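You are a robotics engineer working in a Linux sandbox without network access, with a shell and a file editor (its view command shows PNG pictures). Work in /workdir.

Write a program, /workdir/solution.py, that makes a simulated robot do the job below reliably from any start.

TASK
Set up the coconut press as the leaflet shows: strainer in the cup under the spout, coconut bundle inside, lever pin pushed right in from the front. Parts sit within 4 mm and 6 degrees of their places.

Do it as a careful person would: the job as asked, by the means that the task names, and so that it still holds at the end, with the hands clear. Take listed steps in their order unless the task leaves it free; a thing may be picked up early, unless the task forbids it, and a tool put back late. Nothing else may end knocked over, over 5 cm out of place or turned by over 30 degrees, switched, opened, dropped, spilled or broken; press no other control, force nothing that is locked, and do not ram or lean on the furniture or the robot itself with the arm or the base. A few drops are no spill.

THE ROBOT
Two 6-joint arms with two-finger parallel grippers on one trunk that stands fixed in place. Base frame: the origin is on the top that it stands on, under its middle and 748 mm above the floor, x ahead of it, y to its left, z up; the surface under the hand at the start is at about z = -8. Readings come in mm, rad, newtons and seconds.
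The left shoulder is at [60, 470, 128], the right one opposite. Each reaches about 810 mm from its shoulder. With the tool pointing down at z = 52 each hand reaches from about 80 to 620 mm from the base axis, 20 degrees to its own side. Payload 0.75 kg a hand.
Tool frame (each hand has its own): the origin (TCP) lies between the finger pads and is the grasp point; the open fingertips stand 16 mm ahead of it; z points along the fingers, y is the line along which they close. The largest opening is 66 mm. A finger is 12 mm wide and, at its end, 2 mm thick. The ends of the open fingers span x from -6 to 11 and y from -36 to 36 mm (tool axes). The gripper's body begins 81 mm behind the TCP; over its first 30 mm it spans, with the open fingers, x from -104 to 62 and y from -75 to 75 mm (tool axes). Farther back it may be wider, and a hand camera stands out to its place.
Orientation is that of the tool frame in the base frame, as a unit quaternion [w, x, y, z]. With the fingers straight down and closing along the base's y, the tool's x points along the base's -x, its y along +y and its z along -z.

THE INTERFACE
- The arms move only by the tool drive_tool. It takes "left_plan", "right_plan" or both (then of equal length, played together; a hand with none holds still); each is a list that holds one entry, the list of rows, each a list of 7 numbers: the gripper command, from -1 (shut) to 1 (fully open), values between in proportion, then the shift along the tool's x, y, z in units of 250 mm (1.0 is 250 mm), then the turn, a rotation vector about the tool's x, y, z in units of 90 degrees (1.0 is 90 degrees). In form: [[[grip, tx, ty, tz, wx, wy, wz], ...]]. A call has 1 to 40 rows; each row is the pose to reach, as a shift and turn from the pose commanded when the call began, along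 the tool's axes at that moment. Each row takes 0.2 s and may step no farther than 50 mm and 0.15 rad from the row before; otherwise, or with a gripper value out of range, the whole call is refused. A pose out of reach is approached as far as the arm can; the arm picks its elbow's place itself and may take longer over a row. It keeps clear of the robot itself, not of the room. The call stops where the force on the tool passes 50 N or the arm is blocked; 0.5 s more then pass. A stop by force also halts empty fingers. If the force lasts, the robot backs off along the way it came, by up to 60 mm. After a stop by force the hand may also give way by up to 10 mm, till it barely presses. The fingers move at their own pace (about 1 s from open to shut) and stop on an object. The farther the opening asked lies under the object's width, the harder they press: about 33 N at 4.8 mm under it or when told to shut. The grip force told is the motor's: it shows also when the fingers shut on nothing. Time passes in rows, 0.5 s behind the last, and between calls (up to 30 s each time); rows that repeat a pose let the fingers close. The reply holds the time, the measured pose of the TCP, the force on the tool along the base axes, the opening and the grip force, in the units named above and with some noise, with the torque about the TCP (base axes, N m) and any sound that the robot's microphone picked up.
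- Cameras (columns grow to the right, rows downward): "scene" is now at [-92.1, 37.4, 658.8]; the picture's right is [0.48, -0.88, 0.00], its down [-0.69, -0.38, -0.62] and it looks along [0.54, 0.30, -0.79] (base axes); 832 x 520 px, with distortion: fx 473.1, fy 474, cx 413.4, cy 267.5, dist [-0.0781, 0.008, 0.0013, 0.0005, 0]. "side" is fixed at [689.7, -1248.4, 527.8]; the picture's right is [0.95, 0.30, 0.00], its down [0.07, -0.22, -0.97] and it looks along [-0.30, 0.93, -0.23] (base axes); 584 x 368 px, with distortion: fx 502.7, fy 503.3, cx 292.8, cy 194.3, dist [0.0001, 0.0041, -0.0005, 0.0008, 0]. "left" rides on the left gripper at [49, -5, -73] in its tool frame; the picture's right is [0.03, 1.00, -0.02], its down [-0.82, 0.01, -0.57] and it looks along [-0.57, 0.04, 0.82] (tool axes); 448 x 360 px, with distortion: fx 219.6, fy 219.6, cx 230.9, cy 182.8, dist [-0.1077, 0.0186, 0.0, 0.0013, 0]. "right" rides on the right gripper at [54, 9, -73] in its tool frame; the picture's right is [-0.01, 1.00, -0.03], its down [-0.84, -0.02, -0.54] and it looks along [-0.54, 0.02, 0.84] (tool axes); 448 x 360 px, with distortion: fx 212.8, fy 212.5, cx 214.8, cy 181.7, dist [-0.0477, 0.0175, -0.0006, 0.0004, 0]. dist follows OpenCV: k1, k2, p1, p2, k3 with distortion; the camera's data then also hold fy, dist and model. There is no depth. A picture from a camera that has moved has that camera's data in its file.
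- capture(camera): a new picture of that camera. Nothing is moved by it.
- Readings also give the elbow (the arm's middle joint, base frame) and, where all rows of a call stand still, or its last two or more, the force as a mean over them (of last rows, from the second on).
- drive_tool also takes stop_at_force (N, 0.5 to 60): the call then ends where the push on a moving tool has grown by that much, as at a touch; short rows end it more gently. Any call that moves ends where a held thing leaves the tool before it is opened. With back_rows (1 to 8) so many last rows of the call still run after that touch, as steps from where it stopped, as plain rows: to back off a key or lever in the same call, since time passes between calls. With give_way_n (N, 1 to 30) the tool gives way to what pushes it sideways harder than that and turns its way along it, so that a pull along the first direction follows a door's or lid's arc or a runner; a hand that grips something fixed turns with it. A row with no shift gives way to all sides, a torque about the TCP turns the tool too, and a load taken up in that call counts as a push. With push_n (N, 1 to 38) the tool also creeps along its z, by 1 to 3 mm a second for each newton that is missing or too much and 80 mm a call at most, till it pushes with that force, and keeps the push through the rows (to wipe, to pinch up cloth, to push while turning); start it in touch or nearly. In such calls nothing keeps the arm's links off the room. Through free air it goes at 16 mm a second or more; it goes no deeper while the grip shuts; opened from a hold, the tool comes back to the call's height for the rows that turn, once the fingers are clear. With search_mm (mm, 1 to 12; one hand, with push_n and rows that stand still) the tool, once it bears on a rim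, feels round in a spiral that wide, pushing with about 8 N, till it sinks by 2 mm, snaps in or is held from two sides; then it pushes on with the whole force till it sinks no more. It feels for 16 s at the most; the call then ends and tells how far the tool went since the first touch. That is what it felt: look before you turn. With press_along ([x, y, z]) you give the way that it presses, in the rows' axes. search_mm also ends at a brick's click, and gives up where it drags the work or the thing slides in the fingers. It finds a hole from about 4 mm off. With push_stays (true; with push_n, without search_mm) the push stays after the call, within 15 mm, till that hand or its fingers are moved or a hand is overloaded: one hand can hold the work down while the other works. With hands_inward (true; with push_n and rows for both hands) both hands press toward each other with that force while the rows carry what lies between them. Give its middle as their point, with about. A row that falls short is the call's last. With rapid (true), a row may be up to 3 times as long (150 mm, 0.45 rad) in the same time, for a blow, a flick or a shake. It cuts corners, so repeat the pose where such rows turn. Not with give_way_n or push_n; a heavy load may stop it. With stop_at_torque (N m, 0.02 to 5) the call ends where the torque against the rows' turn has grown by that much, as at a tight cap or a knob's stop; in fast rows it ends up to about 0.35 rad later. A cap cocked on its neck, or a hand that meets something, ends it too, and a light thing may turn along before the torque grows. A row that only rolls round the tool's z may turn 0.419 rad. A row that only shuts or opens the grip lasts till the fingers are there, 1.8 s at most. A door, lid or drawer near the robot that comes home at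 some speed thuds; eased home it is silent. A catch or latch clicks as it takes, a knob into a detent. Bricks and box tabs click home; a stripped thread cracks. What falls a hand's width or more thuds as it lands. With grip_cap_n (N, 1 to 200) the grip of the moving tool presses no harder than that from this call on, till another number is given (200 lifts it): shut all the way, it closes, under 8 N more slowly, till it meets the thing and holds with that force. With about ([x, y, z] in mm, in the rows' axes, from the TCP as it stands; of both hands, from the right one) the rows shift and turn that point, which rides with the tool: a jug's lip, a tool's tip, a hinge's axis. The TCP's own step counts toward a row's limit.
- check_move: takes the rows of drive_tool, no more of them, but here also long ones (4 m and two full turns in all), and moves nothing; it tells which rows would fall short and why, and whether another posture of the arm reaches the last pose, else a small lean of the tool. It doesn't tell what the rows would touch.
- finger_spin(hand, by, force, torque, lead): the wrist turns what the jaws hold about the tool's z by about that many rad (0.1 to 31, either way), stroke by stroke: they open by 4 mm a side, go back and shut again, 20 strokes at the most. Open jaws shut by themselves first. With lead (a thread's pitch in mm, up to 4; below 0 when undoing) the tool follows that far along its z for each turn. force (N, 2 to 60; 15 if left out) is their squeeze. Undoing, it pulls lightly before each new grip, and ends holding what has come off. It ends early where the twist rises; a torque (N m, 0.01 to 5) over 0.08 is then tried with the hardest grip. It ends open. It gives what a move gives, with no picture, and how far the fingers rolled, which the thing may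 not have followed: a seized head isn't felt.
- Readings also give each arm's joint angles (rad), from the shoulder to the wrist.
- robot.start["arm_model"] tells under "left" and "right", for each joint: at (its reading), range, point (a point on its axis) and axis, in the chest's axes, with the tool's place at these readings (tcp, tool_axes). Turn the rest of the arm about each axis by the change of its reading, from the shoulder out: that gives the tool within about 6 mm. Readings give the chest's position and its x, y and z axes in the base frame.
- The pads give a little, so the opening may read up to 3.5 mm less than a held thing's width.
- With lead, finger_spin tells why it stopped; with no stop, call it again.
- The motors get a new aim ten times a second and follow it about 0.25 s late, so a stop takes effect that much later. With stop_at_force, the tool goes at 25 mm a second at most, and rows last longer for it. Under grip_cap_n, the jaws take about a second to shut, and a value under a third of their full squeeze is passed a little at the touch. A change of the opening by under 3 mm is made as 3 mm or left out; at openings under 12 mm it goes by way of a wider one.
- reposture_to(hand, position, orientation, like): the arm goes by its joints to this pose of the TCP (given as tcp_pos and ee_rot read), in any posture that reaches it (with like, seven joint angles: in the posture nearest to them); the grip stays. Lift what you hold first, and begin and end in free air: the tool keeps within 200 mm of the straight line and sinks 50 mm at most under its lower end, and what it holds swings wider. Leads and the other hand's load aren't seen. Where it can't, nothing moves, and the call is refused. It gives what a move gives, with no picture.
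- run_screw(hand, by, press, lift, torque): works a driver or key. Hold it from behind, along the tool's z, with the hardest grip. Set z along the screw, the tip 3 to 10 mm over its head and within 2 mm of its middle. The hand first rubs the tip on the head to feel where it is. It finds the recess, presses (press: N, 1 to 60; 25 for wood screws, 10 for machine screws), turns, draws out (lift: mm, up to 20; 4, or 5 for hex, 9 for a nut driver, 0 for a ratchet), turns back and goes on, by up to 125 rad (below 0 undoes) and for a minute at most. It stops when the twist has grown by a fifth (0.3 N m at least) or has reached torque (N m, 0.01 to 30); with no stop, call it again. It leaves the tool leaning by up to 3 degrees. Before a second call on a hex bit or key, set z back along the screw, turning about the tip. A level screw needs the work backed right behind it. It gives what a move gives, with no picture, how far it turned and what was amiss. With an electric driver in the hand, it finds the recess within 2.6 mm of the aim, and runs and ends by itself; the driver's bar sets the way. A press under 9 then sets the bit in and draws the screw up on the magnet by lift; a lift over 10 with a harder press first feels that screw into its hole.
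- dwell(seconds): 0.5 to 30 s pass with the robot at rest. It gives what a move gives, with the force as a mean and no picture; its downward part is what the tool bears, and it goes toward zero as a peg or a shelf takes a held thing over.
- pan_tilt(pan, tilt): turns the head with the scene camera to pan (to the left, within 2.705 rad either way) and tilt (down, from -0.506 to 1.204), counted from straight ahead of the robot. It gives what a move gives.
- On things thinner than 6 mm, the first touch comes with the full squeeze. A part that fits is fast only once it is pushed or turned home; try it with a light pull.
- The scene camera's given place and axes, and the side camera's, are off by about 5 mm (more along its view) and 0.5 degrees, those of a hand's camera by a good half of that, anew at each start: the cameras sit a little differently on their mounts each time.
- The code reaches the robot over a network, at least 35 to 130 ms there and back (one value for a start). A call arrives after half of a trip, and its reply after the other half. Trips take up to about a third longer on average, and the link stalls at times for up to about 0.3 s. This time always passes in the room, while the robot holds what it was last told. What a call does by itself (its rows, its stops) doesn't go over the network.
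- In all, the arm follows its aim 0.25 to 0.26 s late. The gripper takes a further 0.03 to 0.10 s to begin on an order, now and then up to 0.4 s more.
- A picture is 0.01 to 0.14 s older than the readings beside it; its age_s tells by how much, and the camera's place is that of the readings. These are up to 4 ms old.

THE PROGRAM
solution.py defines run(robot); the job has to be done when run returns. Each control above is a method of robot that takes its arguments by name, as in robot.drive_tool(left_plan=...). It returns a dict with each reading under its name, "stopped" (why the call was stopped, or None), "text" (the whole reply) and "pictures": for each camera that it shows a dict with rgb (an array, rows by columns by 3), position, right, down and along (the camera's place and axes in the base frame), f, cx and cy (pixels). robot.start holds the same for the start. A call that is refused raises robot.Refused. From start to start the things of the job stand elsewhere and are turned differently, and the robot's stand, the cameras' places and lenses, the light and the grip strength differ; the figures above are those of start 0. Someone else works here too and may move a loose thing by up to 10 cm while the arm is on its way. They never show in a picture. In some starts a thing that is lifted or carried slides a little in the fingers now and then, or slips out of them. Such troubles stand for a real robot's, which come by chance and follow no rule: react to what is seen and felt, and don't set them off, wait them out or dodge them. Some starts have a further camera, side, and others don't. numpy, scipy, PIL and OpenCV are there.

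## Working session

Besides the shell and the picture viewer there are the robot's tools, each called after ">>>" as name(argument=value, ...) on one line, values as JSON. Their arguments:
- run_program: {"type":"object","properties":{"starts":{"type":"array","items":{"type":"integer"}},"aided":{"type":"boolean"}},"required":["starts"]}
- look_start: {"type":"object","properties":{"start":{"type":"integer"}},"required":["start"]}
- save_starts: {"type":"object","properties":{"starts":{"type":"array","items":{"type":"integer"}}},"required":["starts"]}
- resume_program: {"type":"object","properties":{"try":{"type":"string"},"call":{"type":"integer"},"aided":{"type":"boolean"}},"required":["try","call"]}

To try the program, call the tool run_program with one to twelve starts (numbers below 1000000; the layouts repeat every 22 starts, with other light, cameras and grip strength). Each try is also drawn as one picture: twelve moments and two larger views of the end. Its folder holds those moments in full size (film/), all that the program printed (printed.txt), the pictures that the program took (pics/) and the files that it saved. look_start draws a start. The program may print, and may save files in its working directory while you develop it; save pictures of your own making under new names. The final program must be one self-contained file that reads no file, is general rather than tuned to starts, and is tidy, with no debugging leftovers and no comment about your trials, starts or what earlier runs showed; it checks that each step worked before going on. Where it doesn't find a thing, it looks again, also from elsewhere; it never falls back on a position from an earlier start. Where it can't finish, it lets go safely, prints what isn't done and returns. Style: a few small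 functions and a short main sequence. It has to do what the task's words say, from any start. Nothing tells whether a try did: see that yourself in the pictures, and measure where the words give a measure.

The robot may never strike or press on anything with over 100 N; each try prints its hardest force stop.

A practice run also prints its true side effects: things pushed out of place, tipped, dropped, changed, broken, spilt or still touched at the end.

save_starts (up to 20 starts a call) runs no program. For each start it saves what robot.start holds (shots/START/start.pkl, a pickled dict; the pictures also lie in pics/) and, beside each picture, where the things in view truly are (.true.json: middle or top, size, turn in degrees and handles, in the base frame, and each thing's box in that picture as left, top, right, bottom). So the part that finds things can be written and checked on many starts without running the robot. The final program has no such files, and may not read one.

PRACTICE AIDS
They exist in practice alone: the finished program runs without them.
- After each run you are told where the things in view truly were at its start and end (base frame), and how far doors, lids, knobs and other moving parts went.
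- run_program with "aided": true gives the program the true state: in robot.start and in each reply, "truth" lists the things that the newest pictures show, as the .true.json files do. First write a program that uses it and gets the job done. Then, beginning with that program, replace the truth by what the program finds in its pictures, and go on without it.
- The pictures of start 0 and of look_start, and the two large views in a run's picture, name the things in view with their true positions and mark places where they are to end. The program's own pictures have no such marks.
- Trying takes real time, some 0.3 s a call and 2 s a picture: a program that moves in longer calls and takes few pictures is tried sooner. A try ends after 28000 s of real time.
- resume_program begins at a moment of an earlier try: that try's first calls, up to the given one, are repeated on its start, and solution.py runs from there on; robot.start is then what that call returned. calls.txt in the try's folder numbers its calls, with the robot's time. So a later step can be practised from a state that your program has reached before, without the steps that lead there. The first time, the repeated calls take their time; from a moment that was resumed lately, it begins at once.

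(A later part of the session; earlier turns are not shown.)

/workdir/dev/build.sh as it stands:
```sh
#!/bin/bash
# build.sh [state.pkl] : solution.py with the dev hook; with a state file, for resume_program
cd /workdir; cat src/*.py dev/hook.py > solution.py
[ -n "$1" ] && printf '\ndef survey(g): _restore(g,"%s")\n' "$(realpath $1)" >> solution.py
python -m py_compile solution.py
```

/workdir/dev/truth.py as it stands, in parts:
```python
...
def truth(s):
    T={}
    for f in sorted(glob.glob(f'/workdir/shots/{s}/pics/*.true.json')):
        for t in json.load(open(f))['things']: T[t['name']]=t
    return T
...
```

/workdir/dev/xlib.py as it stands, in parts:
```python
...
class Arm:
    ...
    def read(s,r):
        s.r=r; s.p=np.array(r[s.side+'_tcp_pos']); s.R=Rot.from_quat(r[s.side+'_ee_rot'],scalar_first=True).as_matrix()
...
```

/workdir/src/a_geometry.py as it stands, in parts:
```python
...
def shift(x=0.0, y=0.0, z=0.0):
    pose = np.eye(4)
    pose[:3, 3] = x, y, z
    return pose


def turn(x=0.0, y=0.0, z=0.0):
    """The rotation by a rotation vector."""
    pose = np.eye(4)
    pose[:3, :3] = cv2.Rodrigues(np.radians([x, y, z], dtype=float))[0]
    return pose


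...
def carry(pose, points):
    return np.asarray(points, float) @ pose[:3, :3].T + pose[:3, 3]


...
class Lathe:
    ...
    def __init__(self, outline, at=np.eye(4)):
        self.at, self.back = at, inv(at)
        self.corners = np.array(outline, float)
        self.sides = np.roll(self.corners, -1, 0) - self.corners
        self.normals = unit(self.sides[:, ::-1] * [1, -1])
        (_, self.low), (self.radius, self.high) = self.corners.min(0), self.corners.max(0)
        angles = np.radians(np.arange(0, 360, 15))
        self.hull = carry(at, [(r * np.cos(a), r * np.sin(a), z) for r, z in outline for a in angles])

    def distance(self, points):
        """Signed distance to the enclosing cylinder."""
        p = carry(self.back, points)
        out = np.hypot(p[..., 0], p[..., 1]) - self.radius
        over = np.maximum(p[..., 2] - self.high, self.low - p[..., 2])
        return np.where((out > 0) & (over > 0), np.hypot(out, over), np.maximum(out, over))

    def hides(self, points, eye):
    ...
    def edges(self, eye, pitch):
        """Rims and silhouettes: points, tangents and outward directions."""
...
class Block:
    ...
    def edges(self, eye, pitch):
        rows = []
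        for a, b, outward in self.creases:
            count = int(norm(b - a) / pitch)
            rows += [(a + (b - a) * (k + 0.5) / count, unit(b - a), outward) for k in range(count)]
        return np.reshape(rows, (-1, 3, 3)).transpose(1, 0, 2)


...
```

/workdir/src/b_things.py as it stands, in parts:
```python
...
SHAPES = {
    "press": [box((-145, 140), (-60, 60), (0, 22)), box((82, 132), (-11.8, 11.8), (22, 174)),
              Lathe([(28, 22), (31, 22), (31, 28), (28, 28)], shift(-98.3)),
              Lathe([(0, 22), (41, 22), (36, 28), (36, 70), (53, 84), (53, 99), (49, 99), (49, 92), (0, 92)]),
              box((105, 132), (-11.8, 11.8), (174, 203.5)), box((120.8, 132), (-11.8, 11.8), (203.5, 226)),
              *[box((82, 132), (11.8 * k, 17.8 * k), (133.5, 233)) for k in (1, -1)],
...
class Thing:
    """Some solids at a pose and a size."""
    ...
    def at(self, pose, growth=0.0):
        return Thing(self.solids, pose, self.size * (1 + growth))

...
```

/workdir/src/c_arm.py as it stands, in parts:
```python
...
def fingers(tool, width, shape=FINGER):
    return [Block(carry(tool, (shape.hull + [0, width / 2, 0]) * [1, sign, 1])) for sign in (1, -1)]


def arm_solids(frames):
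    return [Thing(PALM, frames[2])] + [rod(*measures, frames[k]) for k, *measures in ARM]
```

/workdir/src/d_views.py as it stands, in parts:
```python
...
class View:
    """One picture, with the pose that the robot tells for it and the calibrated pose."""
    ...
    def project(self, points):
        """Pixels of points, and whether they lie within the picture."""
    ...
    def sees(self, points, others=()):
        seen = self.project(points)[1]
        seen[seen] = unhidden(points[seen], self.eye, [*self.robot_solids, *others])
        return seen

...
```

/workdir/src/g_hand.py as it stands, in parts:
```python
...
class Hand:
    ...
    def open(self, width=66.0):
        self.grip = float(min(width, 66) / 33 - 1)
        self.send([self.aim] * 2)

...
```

```bash
cd /workdir && cat src/g_hand.py src/h_plan.py src/i_bench.py
```

```text
# ---------------------------------------------------------------- moving a hand

class Setback(Exception):
    """A step has not gone as it should."""


class Hand:
    """One arm. Poses and joint angles are the calibrated ones, unless they are called told."""

    def __init__(self, rig, side):
        self.rig, self.side = rig, side
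        self.aim = links(side, self.told_joints - sag(self.told_joints))[2]
        self.bias, self.extra_play = np.zeros(6), np.zeros(6)
        self.grip, self.tip_error, self.load = 1.0, np.eye(4), None

    @property
    def told_joints(self):
        return np.degrees(np.delete(self.rig.reading[self.side + "_joint angles"], 2)) * JOINT_SIGNS[self.side]

    @property
    def width(self):
        return self.rig.reading[self.side + "_gripper_width"]

    @property
    def offsets(self):
        return self.rig.calibration.errors(self.side)[1]

    @property
    def base(self):
        return shift(*self.rig.calibration.errors(self.side)[2])

    @property
    def joints(self):
        return self.told_joints + self.offsets

    @property
    def aimed_joints(self):
        return joints_for(self.side, self.aim) + self.offsets

    @property
    def tool(self):
        return self.frames(self.joints)[2]

    def frames(self, joints):
        upper, fore, tool = self.base @ links(self.side, joints)
        return upper, fore, tool @ self.tip_error

    def joints_at(self, tool):
        return joints_for(self.side, inv(self.base) @ tool @ inv(self.tip_error))

    def reaches(self, tool):
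        joints = self.joints_at(tool)
        return (joints == np.clip(joints, *JOINT_RANGE)).all()

    def between(self, waypoints, pace):
        """Joint angles along the waypoints, so close that the tool goes about `pace` mm from each to the next."""
        steps = []
        for start, end in itertools.pairwise(waypoints):
            tools = [links(self.side, joints)[2] for joints in np.linspace(start, end, 5)]
            moves = np.array([step_between(*pair) for pair in itertools.pairwise(tools)])
            count = int(4 * max(norm(moves[:, :3], axis=1).max(), 4.5 * norm(moves[:, 3:], axis=1).max()) / pace) + 1
            steps += list(np.linspace(start, end, count + 1)[1:])
        return steps

    def send(self, poses, **options):
        rows = [[self.grip, *(step_between(self.aim, pose) / np.repeat([250, 90], 3)).tolist()] for pose in poses]
        reply = self.rig.reading = self.rig.robot.drive_tool(**{self.side + "_plan": [rows]}, **options)
        self.aim = poses[-1]
        if reply["stopped"] or "out of reach" in reply["text"]:
            self.aim, self.bias = links(self.side, self.told_joints)[2], np.zeros(6)
            raise Setback(f"the {self.side} arm was stopped: {reply['stopped'] or 'out of reach'}")

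    def drive(self, aims, pace):
        poses = [links(self.side, joints - self.offsets)[2] for joints in self.between([self.aimed_joints, *aims], pace)]
        poses += poses[-1:]
        for first in range(0, len(poses), 24):
            self.send(poses[first:first + 24])

    def follow(self, waypoints, pace=30.0):
        """Goes through joint angles, allowing for sag and friction."""
        way = np.clip(waypoints[-1] - [self.joints, *waypoints][-2], -1, 1)
        aims = [joints - sag(joints) + self.bias for joints in waypoints]
        self.drive([*aims[:-1], aims[-1] + way * play(waypoints[-1])], pace)

    def nudge(self, tool):
        """One step to a near pose; from how the joints follow, it learns the middle and width of their play."""
        before, wanted = self.joints, self.joints_at(tool)
        slack = np.maximum(play(wanted) + self.extra_play, 0.03)
        aim = wanted + slack * np.clip((wanted - before) / 0.1, -1, 1)
        self.drive([aim - sag(wanted) + self.bias], 8)
        trail, way = aim - self.joints, np.sign((self.joints - before).round(2))
        surprise = trail - np.where(way, way * slack, np.clip(trail, -slack, slack))
        self.bias = np.clip(self.bias + 0.4 * surprise, -1, 1)
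        self.extra_play = np.clip(self.extra_play + 0.1 * surprise * np.where(way, way, np.sign(trail)), -0.25, 0.25)

    def settle(self, tool, within=0.5, tries=8):
        for _ in range(tries):
            if norm((tool - self.tool)[:3, 3] * [1, 1, 0.4]) < within and norm(turn_of(inv(tool) @ self.tool)) < within:
                break
            self.nudge(tool)

    def creep(self, tool, way=-UP, stride=4.0):
        """Feels along the line that ends at `tool`; returns how far short it is held up."""
        left, learnt = [(tool - self.tool)[:3, 3] @ way], []
        while left[-1] > 0.7:
            learnt.append((self.bias, self.extra_play))
            self.nudge(shift(*-way * max(left[-1] - stride, 0)) @ tool)
            left.append((tool - self.tool)[:3, 3] @ way)
            if len(left) > 4 and left[-5] - left[-1] < 1.5:
                self.bias, self.extra_play = learnt[-4]
                break
        return left[-1]

    def open(self, width=66.0):
        self.grip = float(min(width, 66) / 33 - 1)
        self.send([self.aim] * 2)

    def shut(self, force):
        self.grip = -1.0
        self.send([self.aim] * 8, grip_cap_n=force)


# ---------------------------------------------------------------- choosing grasps and ways that keep clear

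def fill(block, spacing):
    spans = [np.linspace(a, b, int((b - a) / spacing) + 2) for a, b in zip(block.hull.min(0), block.hull.max(0))]
    return list(itertools.product(*spans))


FINGER_POINTS = np.vstack([FINGER.hull, FINGER.edges(None, 8)[0]])
PALM_POINTS = np.vstack([fill(block, 20) for block in PALM])
FIXTURES = [rod(54, -10, 45), rod(38, 0, 700, turn(y=-9.7)),
            *[box((-150, 168), (y - 107, y + 107), (-10, 8)) for y in (470, -470)],
            *[rod(75, 0, 150, shift(60, y)) for y in (470, -470)]]


def clearance(hand, joints, width, obstacles, load=None):
    """The least gap between the arm, with what it carries, and the obstacles."""
    frames = hand.frames(joints)
    tips = FINGER_POINTS + [0, width / 2, 0]
    groups = [(carry(frames[2], np.vstack([tips, tips * [1, -1, 1], *([load.hull] if load else [])])), 0),
              (carry(frames[2], PALM_POINTS), 5)]
    groups += [(carry(frames[k], np.linspace(low, high, 8)[:, None] * UP), radius + 5) for k, radius, low, high in ARM[1:]]
    points = np.vstack([group for group, _ in groups])
    radii = np.concatenate([np.full(len(group), radius) for group, radius in groups])
    gap = min(40, (points[:, 2] - radii)[radii > 0].min() - hand.rig.calibration.table)
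    for obstacle in obstacles:
        low, high = obstacle.hull.min(0), obstacle.hull.max(0)
        near = np.maximum(low - points, points - high).max(1) - radii < gap
        if near.any():
            gap = min(gap, (obstacle.distance(points[near]) - radii[near]).min())
    return gap


def raised(hand, tool, height, inward):
    toward = unit((SHOULDERS[hand.side] - tool[:3, 3]) * [1, 1, 0])
    return np.clip(hand.joints_at(shift(*(inward * toward + max(height - tool[2, 3], 0) * UP)) @ tool), *JOINT_RANGE)


def travel(hand, tool, obstacles):
    """Takes the hand to a pose, over whatever is in the way."""
    start, end = hand.joints, np.clip(hand.joints_at(tool), *JOINT_RANGE)
    ends = [(hand.frames(joints)[2], clearance(hand, joints, hand.width, obstacles, hand.load)) for joints in (start, end)]

    def shortfall(waypoints, enough):
        worst = 0
        for joints in RANDOM.permutation(hand.between([start, *waypoints], 20)):
            place = hand.frames(joints)[2][:3, 3]
            wanted = min(22, *[gap - 2 + 0.1 * norm(place - pose[:3, 3]) for pose, gap in ends])
            worst = max(worst, wanted - clearance(hand, joints, hand.width, obstacles, hand.load))
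            if worst >= enough:
                break
        return worst

    least, best = 12, None
    lowest = max(pose[2, 3] for pose, _ in ends)
    for rise, *inward in sorted(itertools.product(range(10, 300, 35), (0, 70, 140), (0, 70, 140)), key=lambda way: sum(way) + sum(way[1:])):
        waypoints = [*[raised(hand, pose, lowest + rise, k) for (pose, _), k in zip(ends, inward)], end]
        short = shortfall(waypoints, least)
        if short < least:
            least, best = short, waypoints
        if least <= 0:
            break
    if best is None:
        raise Setback(f"no free way for the {hand.side} arm")
    hand.follow(best, 22 if hand.load else 30)


def effort(hand, tool, width, obstacles, approach):
    """How awkward it is to come to this pose from `approach` away; infinite if it can't be done."""
    poses = [shift(*approach * share) @ tool for share in (0, 0.5, 1)]
    if not all(hand.reaches(pose) for pose in poses):
        return np.inf
    gap = np.inf
    for pose in poses:
        gap = min(gap, clearance(hand, hand.joints_at(pose), width, obstacles))
        if gap < 1:
            return np.inf
    spare = min(abs(hand.joints_at(pose) - JOINT_RANGE).min() for pose in poses)
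    joints = hand.joints_at(tool)
    return 12 / (gap + 1) + 6 / (spare + 1) + (joints[5] / 150) ** 2 + (joints[3] / 60) ** 2


def easiest(hand, poses, grip, width, obstacles, approach):
    """Of the equivalent poses of a part, the tool pose that is easiest with this grip, and its effort."""
    return min(((effort(hand, pose @ grip, width, obstacles, approach), pose @ grip) for pose in poses), key=lambda pair: pair[0])


# ---------------------------------------------------------------- what stands where

# x, y, z, yaw, pitch and roll of the tool for the first look round, and for resting out of the way.
LOOKOUTS = {"left": [(470, 500, 265, -25, -10, 0), (300, 530, 260, -60, 0, 25), (230, 400, 260, -100, -20, -15),
                     (190, 280, 260, 40, 0, 0), (190, 190, 280, -10, 30, -20), (330, 130, 305, -10, 0, 0),
                     (430, 260, 300, -100, -5, 10), (340, 340, 270, -30, -20, 0)],
            "right": [(410, -200, 290, 60, -5, 0), (400, -140, 305, 110, 15, -20), (290, -90, 305, 15, 0, 20),
                      (170, -130, 280, 100, -20, 0), (180, -150, 270, 30, 25, -10), (260, -250, 265, 50, 0, 0)]}
RESTS = {"left": (240, 640, 290, 40), "right": (270, -500, 300, 0)}
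AREA = np.array([[-60, -380], [710, 700]])


def tool_pose(x, y, z, *angles):
    return shift(x, y, z) @ pointing(*angles)


class Rig:
    """The robot, and what it knows of the things before it."""

    def __init__(self, robot):
        self.robot, self.reading, self.calibration = robot, robot.start, Calibration()
        self.hands = {side: Hand(self, side) for side in SHOULDERS}
        self.things, self.fitted, self.table_tints = {}, ["press"], {}

    @property
    def size(self):
        return self.things["press"].size

    def others(self, *names):
        return [thing for name, thing in self.things.items() if name not in names]

    def obstacles(self, *names):
        return FIXTURES + self.others(*names)

    def look(self, camera):
        own = self.hands.get(camera)
        view = View(camera, self.robot.capture(camera=camera)["pictures"][camera], own and own.told_joints)
        view.pose = self.calibration.correct(view)
        view.arms = [(hand, hand.told_joints, hand.width) for hand in self.hands.values()]
        self.mask(view)
        return view

    def mask(self, view):
        view.robot_solids = []
        for hand, joints, width in view.arms:
            frames = hand.frames(joints + hand.offsets)
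            view.robot_solids += fingers(frames[2], width) + ([] if hand.side == view.camera else arm_solids(frames))

    def gaze(self, place):
        """A picture by the head's camera."""
        tilt = np.arctan2(660 - place[2], np.hypot(place[0] + 110, place[1]))
        self.reading = self.robot.pan_tilt(pan=float(np.arctan2(place[1], place[0] + 110)), tilt=float(min(tilt, 1.2)))
        return self.look("scene")

    def rest(self, but=None):
        for side, hand in self.hands.items():
            if hand is not but and norm(hand.tool[:3, 3] - RESTS[side][:3]) > 50:
                travel(hand, tool_pose(*RESTS[side]), self.obstacles())

    def sweep(self, views, area=AREA):
        return Sweep(views, self.calibration.table, self.table_tints, *area)


def look_round(rig):
    views = []
    for side, hand in rig.hands.items():
        for lookout in LOOKOUTS[side]:
            travel(hand, tool_pose(*lookout), rig.obstacles())
            views.append(rig.look(side))
        rig.rest()
    return views + [rig.gaze((290, 250, 0)), rig.gaze((230, 0, 0))]


def calibrate(rig, views):
    for view in views:
        rig.calibration.add(view)
    if rig.calibration.solve((30, 20, 10, 6, 4, 3, 2, 1.5, 1.2, 1, 0.7, 0.6, 0.6)) > 0.7:
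        raise Setback("the pictures don't agree")
    for side, hand in rig.hands.items():
        own = [view for view in views if view.camera == side]
        errors = []
        for view in own:
            tool, view.robot_solids = hand.frames(view.joints + hand.offsets)[2], []
            tips = fit(Thing(fingers(np.eye(4), 66, FINGERTIP), tool), [view], (1, 1, 1))[0]
            errors.append(carry(inv(tool), tips.place))
        hand.tip_error = hand.tip_error @ shift(*np.median(errors, 0))
    top = np.c_[RANDOM.uniform((100, -200), (500, 550), (2000, 2)), np.full(2000, rig.calibration.table)]
    for view in views:
        rig.mask(view)
    for camera in Calibration.FIRST:
        colours = [view.sample(view.project(top[view.sees(top)])[0][None])[0] for view in views if view.camera == camera]
        rig.table_tints[camera] = np.median(tint_of(np.vstack(colours)), 0)


def find_leaflet(rig):
    """A wedge round the points that lie in the largest slanted plane."""
    points = rig.calibration.points[rig.calibration.points[:, 2] > 15]
    triples = points[RANDOM.integers(len(points), size=(300, 3))]
    normals = unit(np.cross(triples[:, 1] - triples[:, 0], triples[:, 2] - triples[:, 0]))
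    within = (abs(normals @ points.T - (normals * triples[:, 0]).sum(1)[:, None]) < 3) & normals.any(1)[:, None]
    points = points[within[within.sum(1).argmax()]]
    points = points[norm(points - np.median(points, 0), axis=1) < 330]
    normal = np.linalg.svd(points - points.mean(0), full_matrices=False)[2][2]
    normal *= np.sign(normal[2])
    pose = shift(*points.mean(0)) @ turn(z=heading(-normal))
    across = carry(inv(pose), points)[:, 1]
    sides = min(across.min() - 15, across.max() - 425), max(across.max() + 15, across.min() + 425)
    foot, top = np.array([0, 285]) + rig.calibration.table - pose[2, 3]
    lean = normal[2] / norm(normal[:2])
    return Thing([Block([(x, y, z) for x, z in ((foot * lean, foot), (top * lean, top), (top * lean + 50, foot)) for y in sides])], pose)


def find(rig, name, sweep, sizes):
    """Notes where the pictures show a thing standing on the table; False if they don't."""
    def free(places):
        return np.all([thing.distance(places + 10 * UP) > 5 for thing in rig.obstacles(name)], 0)

    guesses = [guess for size in sizes for guess in itertools.islice(sweep.guesses(name, Thing(SHAPES[name], size=size), free), 3)]
    fits = [(*fit(thing, sweep.views, (3, 3, 1.5, 0, 0, 2, 0.015 * (len(sizes) > 1)), rig.others(name)), likeness)
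            for thing, _, likeness in sorted(guesses, key=lambda guess: -guess[1])[:3]]
    thing, support, likeness = max(fits, key=lambda found: sum(found[1:]), default=(None, 0, 0))
    rig.things.pop(name, None)
    if support > 0.33 and likeness > 0.08:
        rig.things[name] = thing
    return name in rig.things


def survey(rig):
    views = look_round(rig)
    calibrate(rig, views)
    sweep = rig.sweep(views)
    if not find(rig, "press", sweep, (0.93, 0.97, 1.01, 1.05)):
        raise Setback("the press is not to be seen")
    rig.things["leaflet"] = find_leaflet(rig)
    for name in PARTS:
        find(rig, name, sweep, [rig.size])
    find(rig, "bottle", sweep, [1.0])
```

```bash
cd /workdir && cat src/j_task.py dev/hook.py dev/load.py dev/truth.py
```

```text
# ---------------------------------------------------------------- the job

class Part(NamedTuple):
    host: str        # what it goes onto
    seat: tuple      # its origin there, in the host's axes
    depth: float     # how far it travels between first touch and seat
    pinch: tuple     # where the pads take it
    width: float     # its thickness there
    force: float     # the grip that it bears (N)


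PARTS = {"cup": Part("press", (-98.3, 0, 22), 6, (0, 0, 37), 58, 12),
         "strainer": Part("cup", (0, 0, 37), 11, (0, 0, 19), 58, 12),
         "pan": Part("press", (0, 0, 92), 7, (0, 44.7, 15), 2.5, 40),
         "disc": Part("pan", (0, 0, 4), 7, (0, 0, 7.5), 58, 20),
         "sleeve": Part("disc", (0, 0, 0), 12, (0, 31.3, 62), 2.2, 40),
         "bundle": Part("sleeve", (0, 0, 12), 22, (0, 0, 27), 53, 6),
         "plunger": Part("sleeve", (0, 0, 52), 23, (0, 0, 41), 32, 25),
         "lever": Part("press", (-89.7, 0, 218), 29, (97, 0, -1), 22, 40),
         "pin": Part("press", (100.3, -30.8, 218), 44, (-3, 0, 0), 21, 40)}
ROUND = ("cup", "strainer", "disc", "sleeve", "bundle", "plunger")
TURNS = [turn(z=angle) for angle in range(0, 360, 15)]
SURE = 0.25


def alike(name, pose):
    """The poses in which a part looks and fits the same."""
    if name == "pin" and pose[2, 3] > 100:
        return [pose @ turn(x=angle) for angle in range(-60, 61, 10)]
    return [pose @ spin for spin in TURNS] if name in ROUND else [pose]


def seat_of(rig, name):
    part, press = PARTS[name], rig.things["press"]
    seat = shift(*(rig.things[part.host].place - press.place)) @ press.pose @ shift(*np.multiply(part.seat, rig.size))
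    return seat @ turn(z=90) if name == "pin" else seat


def drop_of(rig, name):
    """Where the part is let go, and the way from which it comes there."""
    seat = seat_of(rig, name)
    return shift(z=41 * rig.size * (name == "bundle")) @ seat, -seat[:3, 0] if name == "pin" else UP


def opening(rig, name):
    return min(66, PARTS[name].width * rig.size + 14)


def grips(rig, name):
    """Tool poses relative to the part, each with its drawback, the best first."""
    pinch = np.multiply(PARTS[name].pinch, rig.size)
    best = 25 if name == "pin" else 0
    pitches = (25, 15, 35) if name == "pin" else (0, 12, -12, 24, -24, 35, 45, -45)
    for pitch, spin, side in itertools.product(pitches, TURNS if name == "pan" else TURNS[:1], {1, -1 if pinch[1] else 1}):
        grip = spin @ shift(*pinch * [1, side, 1]) @ pointing(0, pitch) @ shift(*-PAD)
        if name != "pan" or grip[0, 3] > -35:
            yield ((pitch - best) / 17) ** 2, grip


def plan(rig, name, thing, target, way):
    """The easiest hand and tool pose to take a thing with, given where it must go, and the effort."""
    obstacles, width = rig.obstacles(name), opening(rig, name)
    around = rig.obstacles(name, PARTS[name].host if name in ROUND else None)
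    best = np.inf, None, None
    for (drawback, grip), hand in itertools.product(grips(rig, name), rig.hands.values()):
        if drawback + 1 < best[0]:
            taking, tool = easiest(hand, alike(name, thing.pose), grip, width, obstacles, 50 * UP)
            if drawback + taking < best[0]:
                giving = easiest(hand, alike(name, target), grip, width - 8, around, (PARTS[name].depth + 25) * way)[0]
                best = min(best, (drawback + taking + giving, hand, tool), key=lambda choice: choice[0])
    return best


def refit(rig, name, views, spread):
    thing, support = fit(rig.things[name], views, spread, rig.others(name))
    if support > SURE:
        rig.things[name] = thing
    return support > SURE


def check_load(rig, hand, name, view, spread=(3, 1, 3, 2, 4, 2)):
    """Measures how the part lies in the fingers."""
    expected = hand.load.at(hand.tool @ hand.load.pose)
    held, support = fit(expected, [view], spread, rig.others(name), hand.tool @ shift(*PAD))
    if support < SURE * 0.7 or hand.width < PARTS[name].width * 0.7 - 3:
        raise Setback(f"the {name} is not in the fingers")
    hand.load = held.at(inv(hand.tool) @ held.pose)
    return held


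def take(rig, name, hand, tool):
    grip = inv(rig.things[name].pose) @ tool
    rig.rest(but=hand)
    travel(hand, shift(z=50) @ tool, rig.obstacles())
    hand.open()
    if not refit(rig, name, [rig.look(hand.side)], (3, 3, 1.5, 0, 0, 2 * (name not in ROUND))):
        raise Setback(f"the {name} is not where it was")
    tool = rig.things[name].pose @ grip
    hand.open(opening(rig, name))
    over = shift(z=rig.things[name].hull[:, 2].max() + 10 - carry(tool, PAD)[2]) @ tool
    hand.follow([hand.joints_at(over)], 12)
    hand.settle(over, 0.7)
    if hand.creep(tool, stride=6) > 3:
        raise Setback(f"the fingers don't get round the {name}")
    hand.load = rig.things[name].at(inv(hand.tool) @ rig.things[name].pose)
    hand.shut(PARTS[name].force)
    hand.follow([hand.joints_at(shift(z=45) @ tool)], 10)
    check_load(rig, hand, name, rig.look(hand.side))


def check_press(rig, view, hidden_by, spread=(1.5, 1.5, 1, 0, 0, 0.3)):
    """Measures the press, with all that is on it, as this camera sees it."""
    press = rig.things["press"]
    whole = fit(Thing([rig.things[name] for name in rig.fitted]), [view], spread, hidden_by, press.pose)
    if whole[1] > SURE * 0.7:
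        for name in rig.fitted:
            rig.things[name] = rig.things[name].at(whole[0].pose @ rig.things[name].pose)


def put(rig, name, hand):
    part = PARTS[name]
    drop, way = drop_of(rig, name)
    around = rig.obstacles(name, part.host if name in ROUND else None)
    awkward, tool = easiest(hand, alike(name, drop), inv(hand.load.pose), hand.width + 4, around, (part.depth + 25) * way)
    if np.isinf(awkward):
        raise Setback(f"the {name} can't be brought in as it is held")
    spin = inv(drop) @ tool @ hand.load.pose
    travel(hand, shift(*way * (part.depth + 25)) @ tool, rig.obstacles(name))
    for gap in (12, 4):
        view = rig.look(hand.side)
        held = check_load(rig, hand, name, view)
        check_press(rig, view, [held])
        tool = drop_of(rig, name)[0] @ spin @ inv(hand.load.pose)
        if name == "lever":
            tool = shift(*-4 * drop[:3, 0]) @ tool
        hand.settle(shift(*way * (part.depth * rig.size + gap)) @ tool, gap / 9)
    short = hand.creep(tool, -way)
    if name == "lever" and short < 3:
        short = hand.creep(shift(*4 * drop[:3, 0]) @ tool, drop[:3, 0], 2)
    print(name, "short", short)
    rig.look(hand.side)
    rig.things[name], hand.load = hand.load.at(seat_of(rig, name) @ spin), None
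    hand.open(min(opening(rig, name), hand.width + 10))
    hand.creep(shift(*way * 25) @ hand.tool, way, 9)
    hand.open()
    hand.follow([hand.joints_at(shift(*way * 15) @ hand.tool)])
    view = rig.look(hand.side)
    check_press(rig, view, [rig.things[name]])
    refit(rig, name, [view], (2, 2, 2, 1.5, 1.5, 2 * (name not in ROUND)))
    print(name, "off", step_between(seat_of(rig, name) @ spin, rig.things[name].pose))
    rig.fitted.append(name)


def run(robot):
    rig = Rig(robot)
    survey(rig)
    for name in PARTS:
        cost, hand, tool = plan(rig, name, rig.things[name], *drop_of(rig, name))
        take(rig, name, hand, tool)
        put(rig, name, hand)
    rig.rest()


# ======== development hook (not part of the final program)
import pickle,time,traceback,sys
np.set_printoptions(precision=1,suppress=True,linewidth=200)
_S={'rig':None,'n':0,'calls':0,'t0':time.process_time()}; _log=open('dev.txt','w'); _pk=open('fits.pkl','wb')
def dbg(*a):
    g=_S['rig']; print('[%d %.0fs]'%(_S['calls'],time.process_time()-_S['t0']),*a,file=_log,flush=True)
def _name(t): return next((k for k,v in SHAPES.items() if v is t.solids),'tips' if isinstance(t.solids[0],Block) else 'whole')
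def _flat(t): return [(_name(x),t.pose@x.pose,x.size) for x in t.solids] if _name(t)=='whole' else [(_name(t),t.pose,t.size)]
def _wrap(obj,key,after=None,before=None):
    old=obj[key] if isinstance(obj,dict) else getattr(obj,key)
    def new(*a,**k):
        if before: before(*a,**k)
        r=old(*a,**k)
        if after: after(r,*a,**k)
        return r
    obj.__setitem__(key,new) if isinstance(obj,dict) else setattr(obj,key,new)
def _fit(r,thing,views,spread,others=(),pivot=None):
    if _name(thing)=='tips': return
    pv=thing.pose if pivot is None else pivot
    if len(views)<4:
        _S['n']+=1; pickle.dump((_S['n'],_flat(thing),_flat(r[0]),r[1],spread,pv,[x for o in others if isinstance(o,Thing) and _name(o) in SHAPES for x in _flat(o)],[(v.camera,v.picture,v.pose,[(h.side,h.frames(j+h.offsets),w) for h,j,w in v.arms]) for v in views]),_pk); _pk.flush()
        dbg('  fit#%d'%_S['n'],_name(thing),'%.2f'%r[1],step_between(pv,r[0].pose@inv(thing.pose)@pv))
_wrap(globals(),'fit',_fit)
_wrap(View,'__init__',lambda r,v,c,p,j:setattr(v,'picture',dict(p)))
_wrap(Rig,'__init__',lambda r,g,robot:_S.update(rig=g))
_wrap(Calibration,'solve',lambda r,c,t:dbg('calibration %.2f px, table %.1f'%(r,c.table),len(c.points)))
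_wrap(globals(),'find',lambda r,g,n,*a:dbg('find',n,*((g.things[n].place,'%.0f'%heading(g.things[n].pose[:,0])) if r else ('none',))))
_wrap(globals(),'survey',lambda r,g:dbg('size %.3f'%g.size,[h.tip_error[:3,3] for h in g.hands.values()]))
_wrap(globals(),'take',None,lambda g,n,h,t:(_save(g,n),dbg('TAKE',n,h.side,t[:3,3],'tilt %.0f'%(180-tilt_of(t)),h.joints_at(t).round())))
_wrap(Hand,'shut',lambda r,h,f:dbg('  shut',h.width,h.rig.reading[h.side+'_gripper_force']))
_wrap(Hand,'nudge',lambda r,h,t:_S.setdefault('e',[]).append('%.0f,%.0f,%.0f'%tuple(10*(h.tool-t)[:3,3])))
_wrap(Hand,'settle',lambda r,h,t,*a,**k:dbg('  settle',len(_S.pop('e',[])),(h.tool-t)[:3,3]))
_wrap(Hand,'creep',lambda r,h,t,*a,**k:dbg('  creep %.1f'%r,*_S.pop('e',[]),'F',np.array(h.rig.reading[h.side+'_wrist_force']).round()))
_wrap(Setback,'__init__',lambda r,e,*a:dbg('SETBACK',*a))
def _save(g,tag):
    c=g.calibration
    pickle.dump(dict(cal=(c.values,c.mounts,c.points),tints=g.table_tints,fitted=g.fitted,things={k:(t.pose,t.size,None if k in SHAPES else t.solids[0].hull) for k,t in g.things.items()},
        hands={k:{a:getattr(h,a) for a in('aim','bias','extra_play','grip','tip_error')} for k,h in g.hands.items()},calls=_S['calls']),open('state_%d.pkl'%_S['calls'],'wb'))
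def _restore(g,f):
    d=pickle.load(open(f,'rb')); c=g.calibration; c.values,c.mounts,c.points=d['cal']; g.table_tints=d['tints']; g.fitted=d['fitted']; _S['calls']=d['calls']
    g.things={k:Thing(SHAPES[k] if h is None else [Block(h)],p,s) for k,(p,s,h) in d['things'].items()}
    for k,v in d['hands'].items(): g.hands[k].__dict__.update(v)
class _Count:
    def __init__(s,r): s._r=r
    def __getattr__(s,k):
        f=getattr(s._r,k)
        if k in('start','Refused'): return f
        def g(**kw):
            _S['calls']+=1; r=f(**kw)
            for l in r.get('text','').split('\n'):
                if k=='drive_tool' and not l.startswith(('t:','left','right','chest','head')) and l.strip(): dbg('  TEXT',l[:250])
            if r.get('truth') and k=='capture': _S['truth']=r['truth']
            return r
        return g
_run=run
def run(robot):
    try: _run(_Count(robot))
    except Exception: dbg(traceback.format_exc()); print(traceback.format_exc()[-300:])
    g=_S['rig']; dbg('END'); _save(g,'end')
import glob,pickle,sys,time
sys.path.insert(0,'/workdir/dev')
for _f in sorted(glob.glob('/workdir/src/*.py')): exec(compile(open(_f).read(),_f,'exec'))
np.set_printoptions(precision=2,suppress=True,linewidth=170)
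def sheet(t,f='/tmp/a.png',n=4):
    t=list(t)
    while len(t)%n: t.append(t[0]*0)
    cv2.imwrite(f,np.vstack([np.hstack(t[i:i+n]) for i in range(0,len(t),n)]))
def overlay(v,solids,centre=None,w=None,size=440,occl=(),gamma=.7,pitch=2):
    E=[s.edges(v.eye,pitch) for s in solids]; X,T,O=[np.vstack([e[k] for e in E]) for k in range(3)]
    uv,ok=v.project(X); ok&=unhidden(X+.3*O,v.eye,list(solids)+list(occl)); uv=uv[ok]
    if len(uv)==0 and centre is None: return np.zeros((size,size,3),np.uint8)
    c=(uv.min(0)+uv.max(0))/2 if centre is None else v.project(np.array(centre,float))[0]; w=w or np.ptp(uv,axis=0).max()+14; k=size/w*(1 if v.camera in('scene','side') else -1)
    im=cv2.warpAffine(v.rgb[:,:,::-1],np.array([[k,0,size/2-k*c[0]],[0,k,size/2-k*c[1]]]),(size,size),flags=cv2.INTER_CUBIC)
    im=(255*(im/255.)**gamma).astype(np.uint8)
    for u in (uv-c)*k+size/2: cv2.circle(im,tuple((u*16).astype(int)),12,(255,0,255),-1,cv2.LINE_AA,4)
    return im
STARTS=(0,1,2,3,4,27,6,7,8,9,10,11,12)
def survey_of(s,fresh=False):
    L=pickle.load(open(glob.glob(f'/workdir/runs/00[67]_start{s}/log.pkl')[0],'rb')); cal=Calibration(); V=[]
    if not fresh: cal.values,cal.points=pickle.load(open('/workdir/dev/g3.pkl','rb'))[s]
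    for cam,p,j,w,tag in L['views']:
        if tag: continue
        v=View(cam,p,j.get(cam)); v.widths=w; V.append(v); v.pose=cal.correct(v); jj={k:j[k]+cal.errors(k)[1] for k in j}
        v.tools={k:shift(*cal.errors(k)[2])@links(k,jj[k])[2] for k in j}
        v.robot_solids=gripper_solids(v.tools[cam],w[cam])[:3] if cam in j else [x for k in j for x in arm_solids(k,jj[k])+gripper_solids(v.tools[k],w[k])]
    return cal,V
from truth import N,truth
PARTS9=['cup','strainer','pan','disc','sleeve','bundle','plunger','lever','pin']
def true_thing(k,t,size):
    c=np.array(t['centre'],float); th=Thing(SHAPES[k],turn(z=t['yaw']+(90 if k=='pin' else 0)),size); h=Thing(SHAPES[k],size=size).hull
    return th.at(shift(*(c-carry(th.pose,(h.min(0)+h.max(0))/2)))@th.pose)
def true_things(s):
    T=truth(s); size=max(T['press lever']['size'])/286
    return {k:true_thing(k,T[n],size) for k,n in zip(PARTS9,N) if n in T}
def overlay(v,things,centre=None,w=None,size=300,others=(),gamma=.75,pitch=2.5,robot=True):
    X=np.vstack([t.edges(v.eye,pitch)[0] for t in things]); uv,ok=v.project(X)
    uv=uv[v.sees(X,others) if robot else ok]
    if len(uv)==0 and centre is None: return np.zeros((size,size,3),np.uint8)
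    c=(uv.min(0)+uv.max(0))/2 if centre is None else v.project(np.array(centre,float))[0]; w=w or np.ptp(uv,axis=0).max()+20; k=size/w*(1 if v.camera in('scene','side') else -1)
    im=cv2.warpAffine(v.rgb[:,:,::-1],np.array([[k,0,size/2-k*c[0]],[0,k,size/2-k*c[1]]]),(size,size),flags=cv2.INTER_CUBIC)
    im=(255*(im/255.)**gamma).astype(np.uint8)
    for u in (uv-c)*k+size/2: cv2.circle(im,tuple((u*16).astype(int)),12,(255,0,255),-1,cv2.LINE_AA,4)
    return im
import json,glob,pickle,os
N=['milk cup','milk strainer','spouted pan','drain disc','pierced sleeve','coconut bundle','plunger','press lever','pivot pin']
def truth(s):
    T={}
    for f in sorted(glob.glob(f'/workdir/shots/{s}/pics/*.true.json')):
        for t in json.load(open(f))['things']: T[t['name']]=t
    return T
def start(s): return pickle.load(open(f'/workdir/shots/{s}/start.pkl','rb'))
def starts(): return sorted(int(x) for x in os.listdir('/workdir/shots'))
```

View /workdir/start0/pics/000_scene.png

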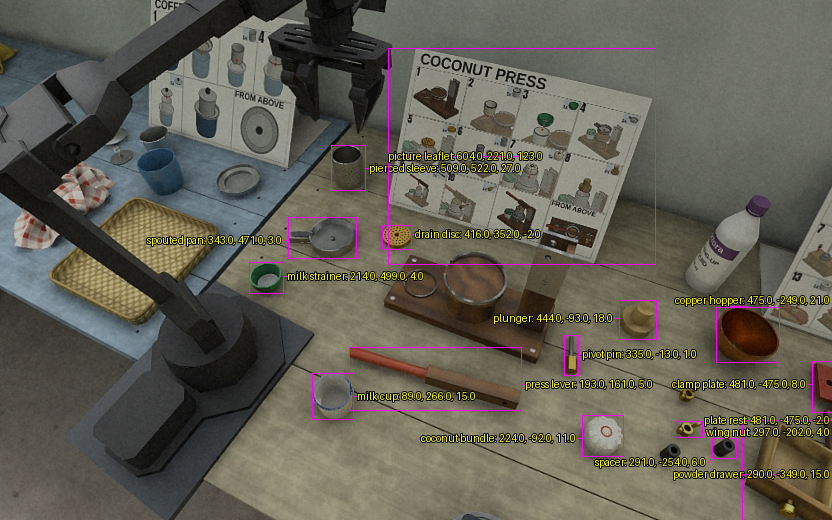

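```bash
cd /workdir && cat runs/011_start0/dev.txt; ls runs/011_start0 runs/011_start0/pics | head -80; ls runs
```

```text
[35 4s] calibration 0.28 px, table -6.6 670
[35 15s] find press [334.6 169.   -6.1] -85
[35 17s] find cup [ 86.9 269.   -6.7] 0
[35 18s] find strainer [209.6 502.4  -7.5] -0
[35 20s] find pan [346.8 459.   -6.2] -64
[35 21s] find disc [411.8 357.9  -6.3] 0
[35 22s] find sleeve [503.5 529.   -5.7] 0
[35 23s] find bundle [223.7 -85.9  -4.5] 0
[35 24s] find plunger [444.1 -86.   -5.6] -0
[35 26s] find lever [178.1 226.4   6.6] -78
[35 27s] find pin [314.1 -13.2   2.7] 17
[35 28s] find bottle [ 596.  -173.    -6.1] -0
[35 28s] size 0.923 [array([-0.6,  0.1,  0.5]), array([ 0.6,  0.1, -0.3])]
[35 28s] TAKE cup left [ 87.8 265.7  38.4] tilt 0 [-80. -15. 145.   0.  50.  -5.]
[39 29s]   fit#1 cup 0.69 [-0.3  0.1 -0.4 -0.  -0.   0. ]
[44 29s]   settle 3 [ 0.3  0.5 -0.1]
[48 29s]   creep -0.2 1,-4,6 5,1,5 -0,-3,3 -1,0,-2 F [ 0. -0.  5.]
[49 29s]   shut 54.0 9.8
[51 29s]   fit#2 cup 0.63 [-1.1 -0.  -0.9 -0.1 -0.3 -0.1]
[53 29s]   fit#3 cup 0.69 [ 0.   0.  -0.1 -0.2  0.1  0. ]
[53 29s]   fit#4 whole 0.61 [-0.4  1.7  0.3  0.   0.   0.1]
[54 29s]   settle 1 [-0.3 -0.7 -0.8]
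[55 29s]   fit#5 cup 0.71 [ 0.  -0.  -0.   0.   0.  -0.1]
[55 29s]   fit#6 whole 0.56 [ 0.1 -0.  -0.3  0.  -0.  -0.1]
[56 29s]   settle 1 [-0.3  0.1 -0.4]
[59 29s]   creep 0.4 -3,1,-3 5,-0,5 2,2,4 F [1. 2. 7.]
[65 29s]   creep -0.3 -2,-7,-17 -1,-8,-9 3,5,-10 5,-3,3 F [ 1. -0. -5.]
[68 29s]   fit#7 whole 0.59 [ 1.5 -0.3 -0.3  0.  -0.   0.1]
[68 29s]   fit#8 cup 0.66 [ 0.1 -0.1  1.6 -0.2 -0.1 -0. ]
[68 30s] TAKE strainer left [215.3 502.4  20.1] tilt 12 [  8. -11. 148.   2.  56.   7.]
[71 30s]   fit#9 strainer 0.67 [ 0.2  0.9  2.9  0.  -0.   0. ]
[75 30s]   settle 2 [-0.1 -0.6 -0.3]
[78 30s]   creep 0.2 -2,-0,5 -15,-10,-7 2,-1,2 F [-2. -0.  2.]
[79 30s]   shut 54.6 9.7
[81 30s]   fit#10 strainer 0.54 [-0.5 -0.2  0.5 -0.  -0.8 -0. ]
[83 30s]   fit#11 strainer 0.55 [-0.5  0.1  1.   0.1  0.   0. ]
[83 30s]   fit#12 whole 0.55 [-1.2 -0.4  0.5  0.  -0.  -0. ]
[86 30s]   settle 3 [ 0.8  0.7 -0.2]
[87 30s]   fit#13 strainer 0.55 [ 0.  0. -0. -0. -0.  0.]
[87 31s]   fit#14 whole 0.53 [ 0.2 -0.3 -0.5  0.   0.   0. ]
[90 31s]   settle 3 [-0.1  0.4  0.1]
[94 31s]   creep -0.1 2,0,11 -1,3,5 5,-4,2 -5,3,-2 F [ 2. -1.  3.]
[99 31s]   creep 0.2 -9,1,-6 4,-3,3 0,3,-2 F [ 2. -1. -3.]
[102 31s]   fit#15 whole 0.58 [-0.8  0.4  0.5  0.   0.  -0.1]
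[102 31s]   fit#16 strainer 0.65 [-0.8 -0.2 -0.2  0.2 -0.2  0. ]
[102 32s] TAKE pan left [353.2 499.9  18.6] tilt 0 [  5.   4. 128.   0.  48.   9.]
[105 32s]   fit#17 pan 0.61 [-0.5  1.3  0.6 -0.   0.   0.6]
[110 32s]   settle 3 [ 0.2 -0.1  0.3]
[113 32s]   creep -1.0 13,-0,5 4,-1,3 -5,-2,-10 F [ 1. -1.  4.]
[114 32s]   shut 2.7 32.9
[116 32s]   fit#18 pan 0.55 [-0.3  0.1  1.4  1.1 -0.5  2. ]
[118 32s]   fit#19 pan 0.60 [-0.5  0.4 -1.3 -0.6  0.1  0.9]
[118 32s]   fit#20 whole 0.60 [ 1.1 -0.3 -1.   0.  -0.  -0. ]
[119 32s]   settle 1 [ 0.3 -0.4 -1.1]
[120 32s]   fit#21 pan 0.60 [ 0.1  0.1 -0.2 -0.1  0.  -0.1]
[120 32s]   fit#22 whole 0.59 [-0.3  0.2 -0.4 -0.   0.   0.1]
[121 32s]   settle 1 [-0.2 -0.3  0.4]
[128 32s]   creep 1.5 -3,-3,8 4,2,-4 11,-4,17 11,-4,17 11,-4,15 11,-4,15 11,-4,15 F [-2.  2. 10.]
[133 32s]   creep -0.4 -2,2,-5 -3,2,-6 -2,2,4 F [ 1. -1. -4.]
[136 33s]   fit#23 whole 0.58 [-0.   0.3  0.4 -0.  -0.   0.1]
[136 33s]   fit#24 pan 0.69 [ 0.9  0.7  1.8  0.3 -0.4 -0.2]
[136 33s] Traceback (most recent call last):
  File "solution.py", line 1163, in run
    try: _run(_Count(robot))
         ~~~~^^^^^^^^^^^^^^^
  File "solution.py", line 1102, in run
    take(rig, name, hand, tool)
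    ~~~~^^^^^^^^^^^^^^^^^^^^^^^
  File "solution.py", line 1118, in new
    if before: before(*a,**k)
               ~~~~~~^^^^^^^^
  File "solution.py", line 1135, in <lambda>
    _wrap(globals(),'take',None,lambda g,n,h,t:(_save(g,n),dbg('TAKE',n,h.side,t[:3,3],'tilt %.0f'%(180-tilt_of(t)),h.joints_at(t).round())))
                                                                        ^^^^^^
AttributeError: 'NoneType' object has no attribute 'side'

[136 33s] END
runs/011_start0:
calls.txt
dev.txt
film
film.png
fits.pkl
pics
printed.txt
solution.py
state_102.pkl
state_136.pkl
state_35.pkl
state_68.pkl

runs/011_start0/pics:
000_left.json
000_left.png
000_right.json
000_right.png
000_scene.json
000_scene.png
000_side.json
000_side.png
002_left.json
002_left.png
005_left.json
005_left.png
007_left.json
007_left.png
011_left.json
011_left.png
013_left.json
013_left.png
016_left.json
016_left.png
018_left.json
018_left.png
021_left.json
021_left.png
025_right.json
025_right.png
027_right.json
027_right.png
030_right.json
030_right.png
032_right.json
032_right.png
035_right.json
035_right.png
037_right.json
037_right.png
041_scene.json
041_scene.png
043_scene.json
043_scene.png
048_left.json
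048_left.png
062_left.json
062_left.png
065_left.json
065_left.png
067_left.json
067_left.png
072_left.json
072_left.png
082_left.json
082_left.png
085_left.json
085_left.png
097_left.json
097_left.png
099_left.json
099_left.png
104_left.json
104_left.png
113_left.json
113_left.png
120_left.json
120_left.png
124_left.json
002_start8
004_start0
005_start0
006_start3
007_start0
007_start1
007_start10
007_start11
007_start12
007_start2
007_start27
007_start4
007_start6
007_start7
007_start8
007_start9
008_start0
008_start11
009_start11
010_start0
011_start0
```

```bash
cd /workdir && python - <<'E'
import re
p='src/a_geometry.py'; s=open(p).read()
s=s.replace('''        angles = np.radians(np.arange(0, 360, 15))
''','''        self.bore = min(r for r, z in outline if z == self.high)
        self.floor = max([z for r, z in outline if r < self.bore], default=-np.inf)
        angles = np.radians(np.arange(0, 360, 15))
''')
s=s.replace('''        """Signed distance to the enclosing cylinder."""
        p = carry(self.back, points)
        out = np.hypot(p[..., 0], p[..., 1]) - self.radius
        over = np.maximum(p[..., 2] - self.high, self.low - p[..., 2])
        return np.where((out > 0) & (over > 0), np.hypot(out, over), np.maximum(out, over))
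''','''        """Signed distance to the enclosing cylinder, less the bore that is open at its top."""
        p = carry(self.back, points)
        r, z = np.hypot(p[..., 0], p[..., 1]), p[..., 2]
        out, over = r - self.radius, np.maximum(z - self.high, self.low - z)
        whole = np.where((out > 0) & (over > 0), np.hypot(out, over), np.maximum(out, over))
        return np.maximum(whole, np.minimum(self.bore - r, z - self.floor))
''')
open(p,'w').write(s)
E
cat > dev/load.py <<'E'
import glob,pickle,sys,time,os
sys.path.insert(0,'/workdir/dev')
for _f in sorted(glob.glob('/workdir/src/*.py')): exec(compile(open(_f).read(),_f,'exec'))
np.set_printoptions(precision=2,suppress=True,linewidth=170)
def sheet(t,f='/tmp/a.png',n=4):
    t=list(t)
    while len(t)%n: t.append(t[0]*0)
    cv2.imwrite(f,np.vstack([np.hstack(t[i:i+n]) for i in range(0,len(t),n)]))
from truth import N,truth
PARTS9=['cup','strainer','pan','disc','sleeve','bundle','plunger','lever','pin']
def true_thing(k,t,size):
    c=np.array(t['centre'],float); th=Thing(SHAPES[k],turn(z=t['yaw']+(90 if k=='pin' else 0)),size); h=Thing(SHAPES[k],size=size).hull
    return th.at(shift(*(c-carry(th.pose,(h.min(0)+h.max(0))/2)))@th.pose)
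def true_things(s):
    T=truth(s); size=max(T['press lever']['size'])/286
    return {k:true_thing(k,T[n],size) for k,n in zip(PARTS9,N) if n in T}
def overlay(v,things,centre=None,w=None,size=300,others=(),gamma=.75,pitch=2.5,robot=True,draw=True):
    X=np.vstack([t.edges(v.eye,pitch)[0] for t in things]); uv,ok=v.project(X); allu=uv[ok]
    uv=uv[v.sees(X,others) if robot else ok]
    if len(allu)==0 and centre is None: return np.zeros((size,size,3),np.uint8)
    c=(allu.min(0)+allu.max(0))/2 if centre is None else v.project(np.array(centre,float))[0]; w=w or np.ptp(allu,axis=0).max()+20; k=size/w*(1 if v.camera in('scene','side') else 1)
    im=cv2.warpAffine(v.rgb[:,:,::-1],np.array([[k,0,size/2-k*c[0]],[0,k,size/2-k*c[1]]]),(size,size),flags=cv2.INTER_CUBIC)
    im=(255*(im/255.)**gamma).astype(np.uint8)
    if draw:
        for u in (uv-c)*k+size/2: cv2.circle(im,tuple((u*16).astype(int)),12,(255,0,255),-1,cv2.LINE_AA,4)
    return im
def rundir(r): return sorted(glob.glob(f'/workdir/runs/*{r}*' if '_' not in r else f'/workdir/runs/*{r}'))[-1]
def fits(r):
    f=open(rundir(r)+'/fits.pkl','rb'); out={}
    while True:
        try: n,before,after,sup,spread,pv,others,views=pickle.load(f)
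        except EOFError: return out
        mk=lambda L:[Thing(SHAPES[k],p,s) for k,p,s in L]
        V=[]
        for cam,pic,pose,arms in views:
            v=View(cam,pic,None); v.pose=pose; v.tools={s:fr[2] for s,fr,w in arms}; v.widths={s:w for s,fr,w in arms}
            for s,fr,w in arms: v.robot_solids+=fingers(fr[2],w)+([] if s==cam else arm_solids(fr))
            V.append(v)
        one=lambda L:mk(L)[0] if len(L)==1 else Thing(mk(L))
        out[n]=dict(names=[k for k,_,_ in before],before=one(before),after=one(after),sup=sup,spread=spread,pivot=pv,others=mk(others),views=V)
E
cat > dev/vf.py <<'E'
# vf.py RUN n1 n2 ... : show fits (append r for raw, b for before, f for full picture)
from load import *
F=fits(sys.argv[1]); T=[]; size=int(os.environ.get('S',380))
for a in sys.argv[2:]:
    f=F[int(a.rstrip('rbf'))]
    for v in f['views']:
        im=overlay(v,[f['before' if 'b' in a else 'after']],others=f['others'],size=size,draw='r' not in a,**(dict(centre=carry(v.pose,[0,0,100]),w=v.rgb.shape[1]) if 'f' in a else {}))
        cv2.putText(im,'%s %s %.2f'%(a,f['names'][-1],f['sup']),(3,14),0,.5,(0,255,255),1); T.append(im)
sheet(T,n=min(len(T),int(os.environ.get('N',3))))
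E
dev/build.sh runs/011_start0/state_136.pkl; tail -3 runs/011_start0/calls.txt
```

```text
134 214.8 s drive_tool
135 215.8 s drive_tool
136 215.9 s capture
```

>>> resume_program(try="011_start0", call=136)

```text
start 0: the program ran to its end; ended at 260 s after 33 calls; force stops 0; side effects: none; picture: runs/012_start0/film.png
truly, at the start (base frame, mm): milk cup middle [89.0, 266.0, 15.0], turned 96.0 degrees; milk strainer middle [214.0, 499.0, 4.0], turned 137.0 degrees; spouted pan middle [343.0, 471.0, 3.0], turned -63.0 degrees; drain disc middle [416.0, 352.0, -2.0], turned 73.0 degrees; pierced sleeve middle [509.0, 522.0, 27.0], turned 22.0 degrees; coconut bundle middle [224.0, -92.0, 11.0], turned -103.0 degrees; plunger middle [444.0, -93.0, 18.0], turned -55.0 degrees; press lever middle [193.0, 161.0, 5.0], turned -79.0 degrees; pivot pin middle [335.0, -13.0, 1.0], turned -73.0 degrees; powder drawer middle [290.0, -349.0, 15.0], turned -97.0 degrees; clamp plate middle [481.0, -475.0, 8.0], turned -84.0 degrees; plate rest middle [481.0, -475.0, -2.0], turned -84.0 degrees; spacer middle [291.0, -254.0, 6.0], turned -92.0 degrees; picture leaflet middle [604.0, 221.0, 123.0], turned -83.0 degrees; copper hopper middle [475.0, -249.0, 21.0], turned -99.0 degrees; wing nut middle [297.0, -202.0, 4.0], turned -46.0 degrees
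truly, at the end (base frame, mm): milk cup middle [333.0, 275.0, 44.0], turned 80.0 degrees; milk strainer middle [338.0, 295.0, 52.0], turned -3.0 degrees; spouted pan middle [336.0, 182.0, 88.0], turned -87.0 degrees; drain disc middle [416.0, 352.0, -2.0], turned 73.0 degrees; pierced sleeve middle [509.0, 522.0, 27.0], turned 22.0 degrees; coconut bundle middle [224.0, -92.0, 11.0], turned -103.0 degrees; plunger middle [444.0, -93.0, 18.0], turned -55.0 degrees; press lever middle [193.0, 161.0, 5.0], turned -79.0 degrees; pivot pin middle [335.0, -13.0, 1.0], turned -73.0 degrees; picture leaflet middle [604.0, 221.0, 123.0], turned -83.0 degrees; powder drawer middle [290.0, -349.0, 15.0], turned -97.0 degrees; clamp plate middle [481.0, -475.0, 8.0], turned -84.0 degrees; plate rest middle [481.0, -475.0, -2.0], turned -84.0 degrees; spacer middle [291.0, -254.0, 6.0], turned -92.0 degrees; wing nut middle [297.0, -202.0, 4.0], turned -46.0 degrees; copper hopper middle [475.0, -249.0, 21.0], turned -99.0 degrees
cup short -1.6856332698298218
cup off [-0.  0. -0. -0. -0. -0.]
olution.py", line 1105, in run
    take(rig, name, hand, tool)
    ~~~~^^^^^^^^^^^^^^^^^^^^^^^
  File "solution.py", line 1122, in new
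    r=old(*a,**k)
  File "solution.py", line 1043, in take
    raise Setback(f"the {name} is not where it was")
<run_path>.Setback: the strainer is not where it was
```

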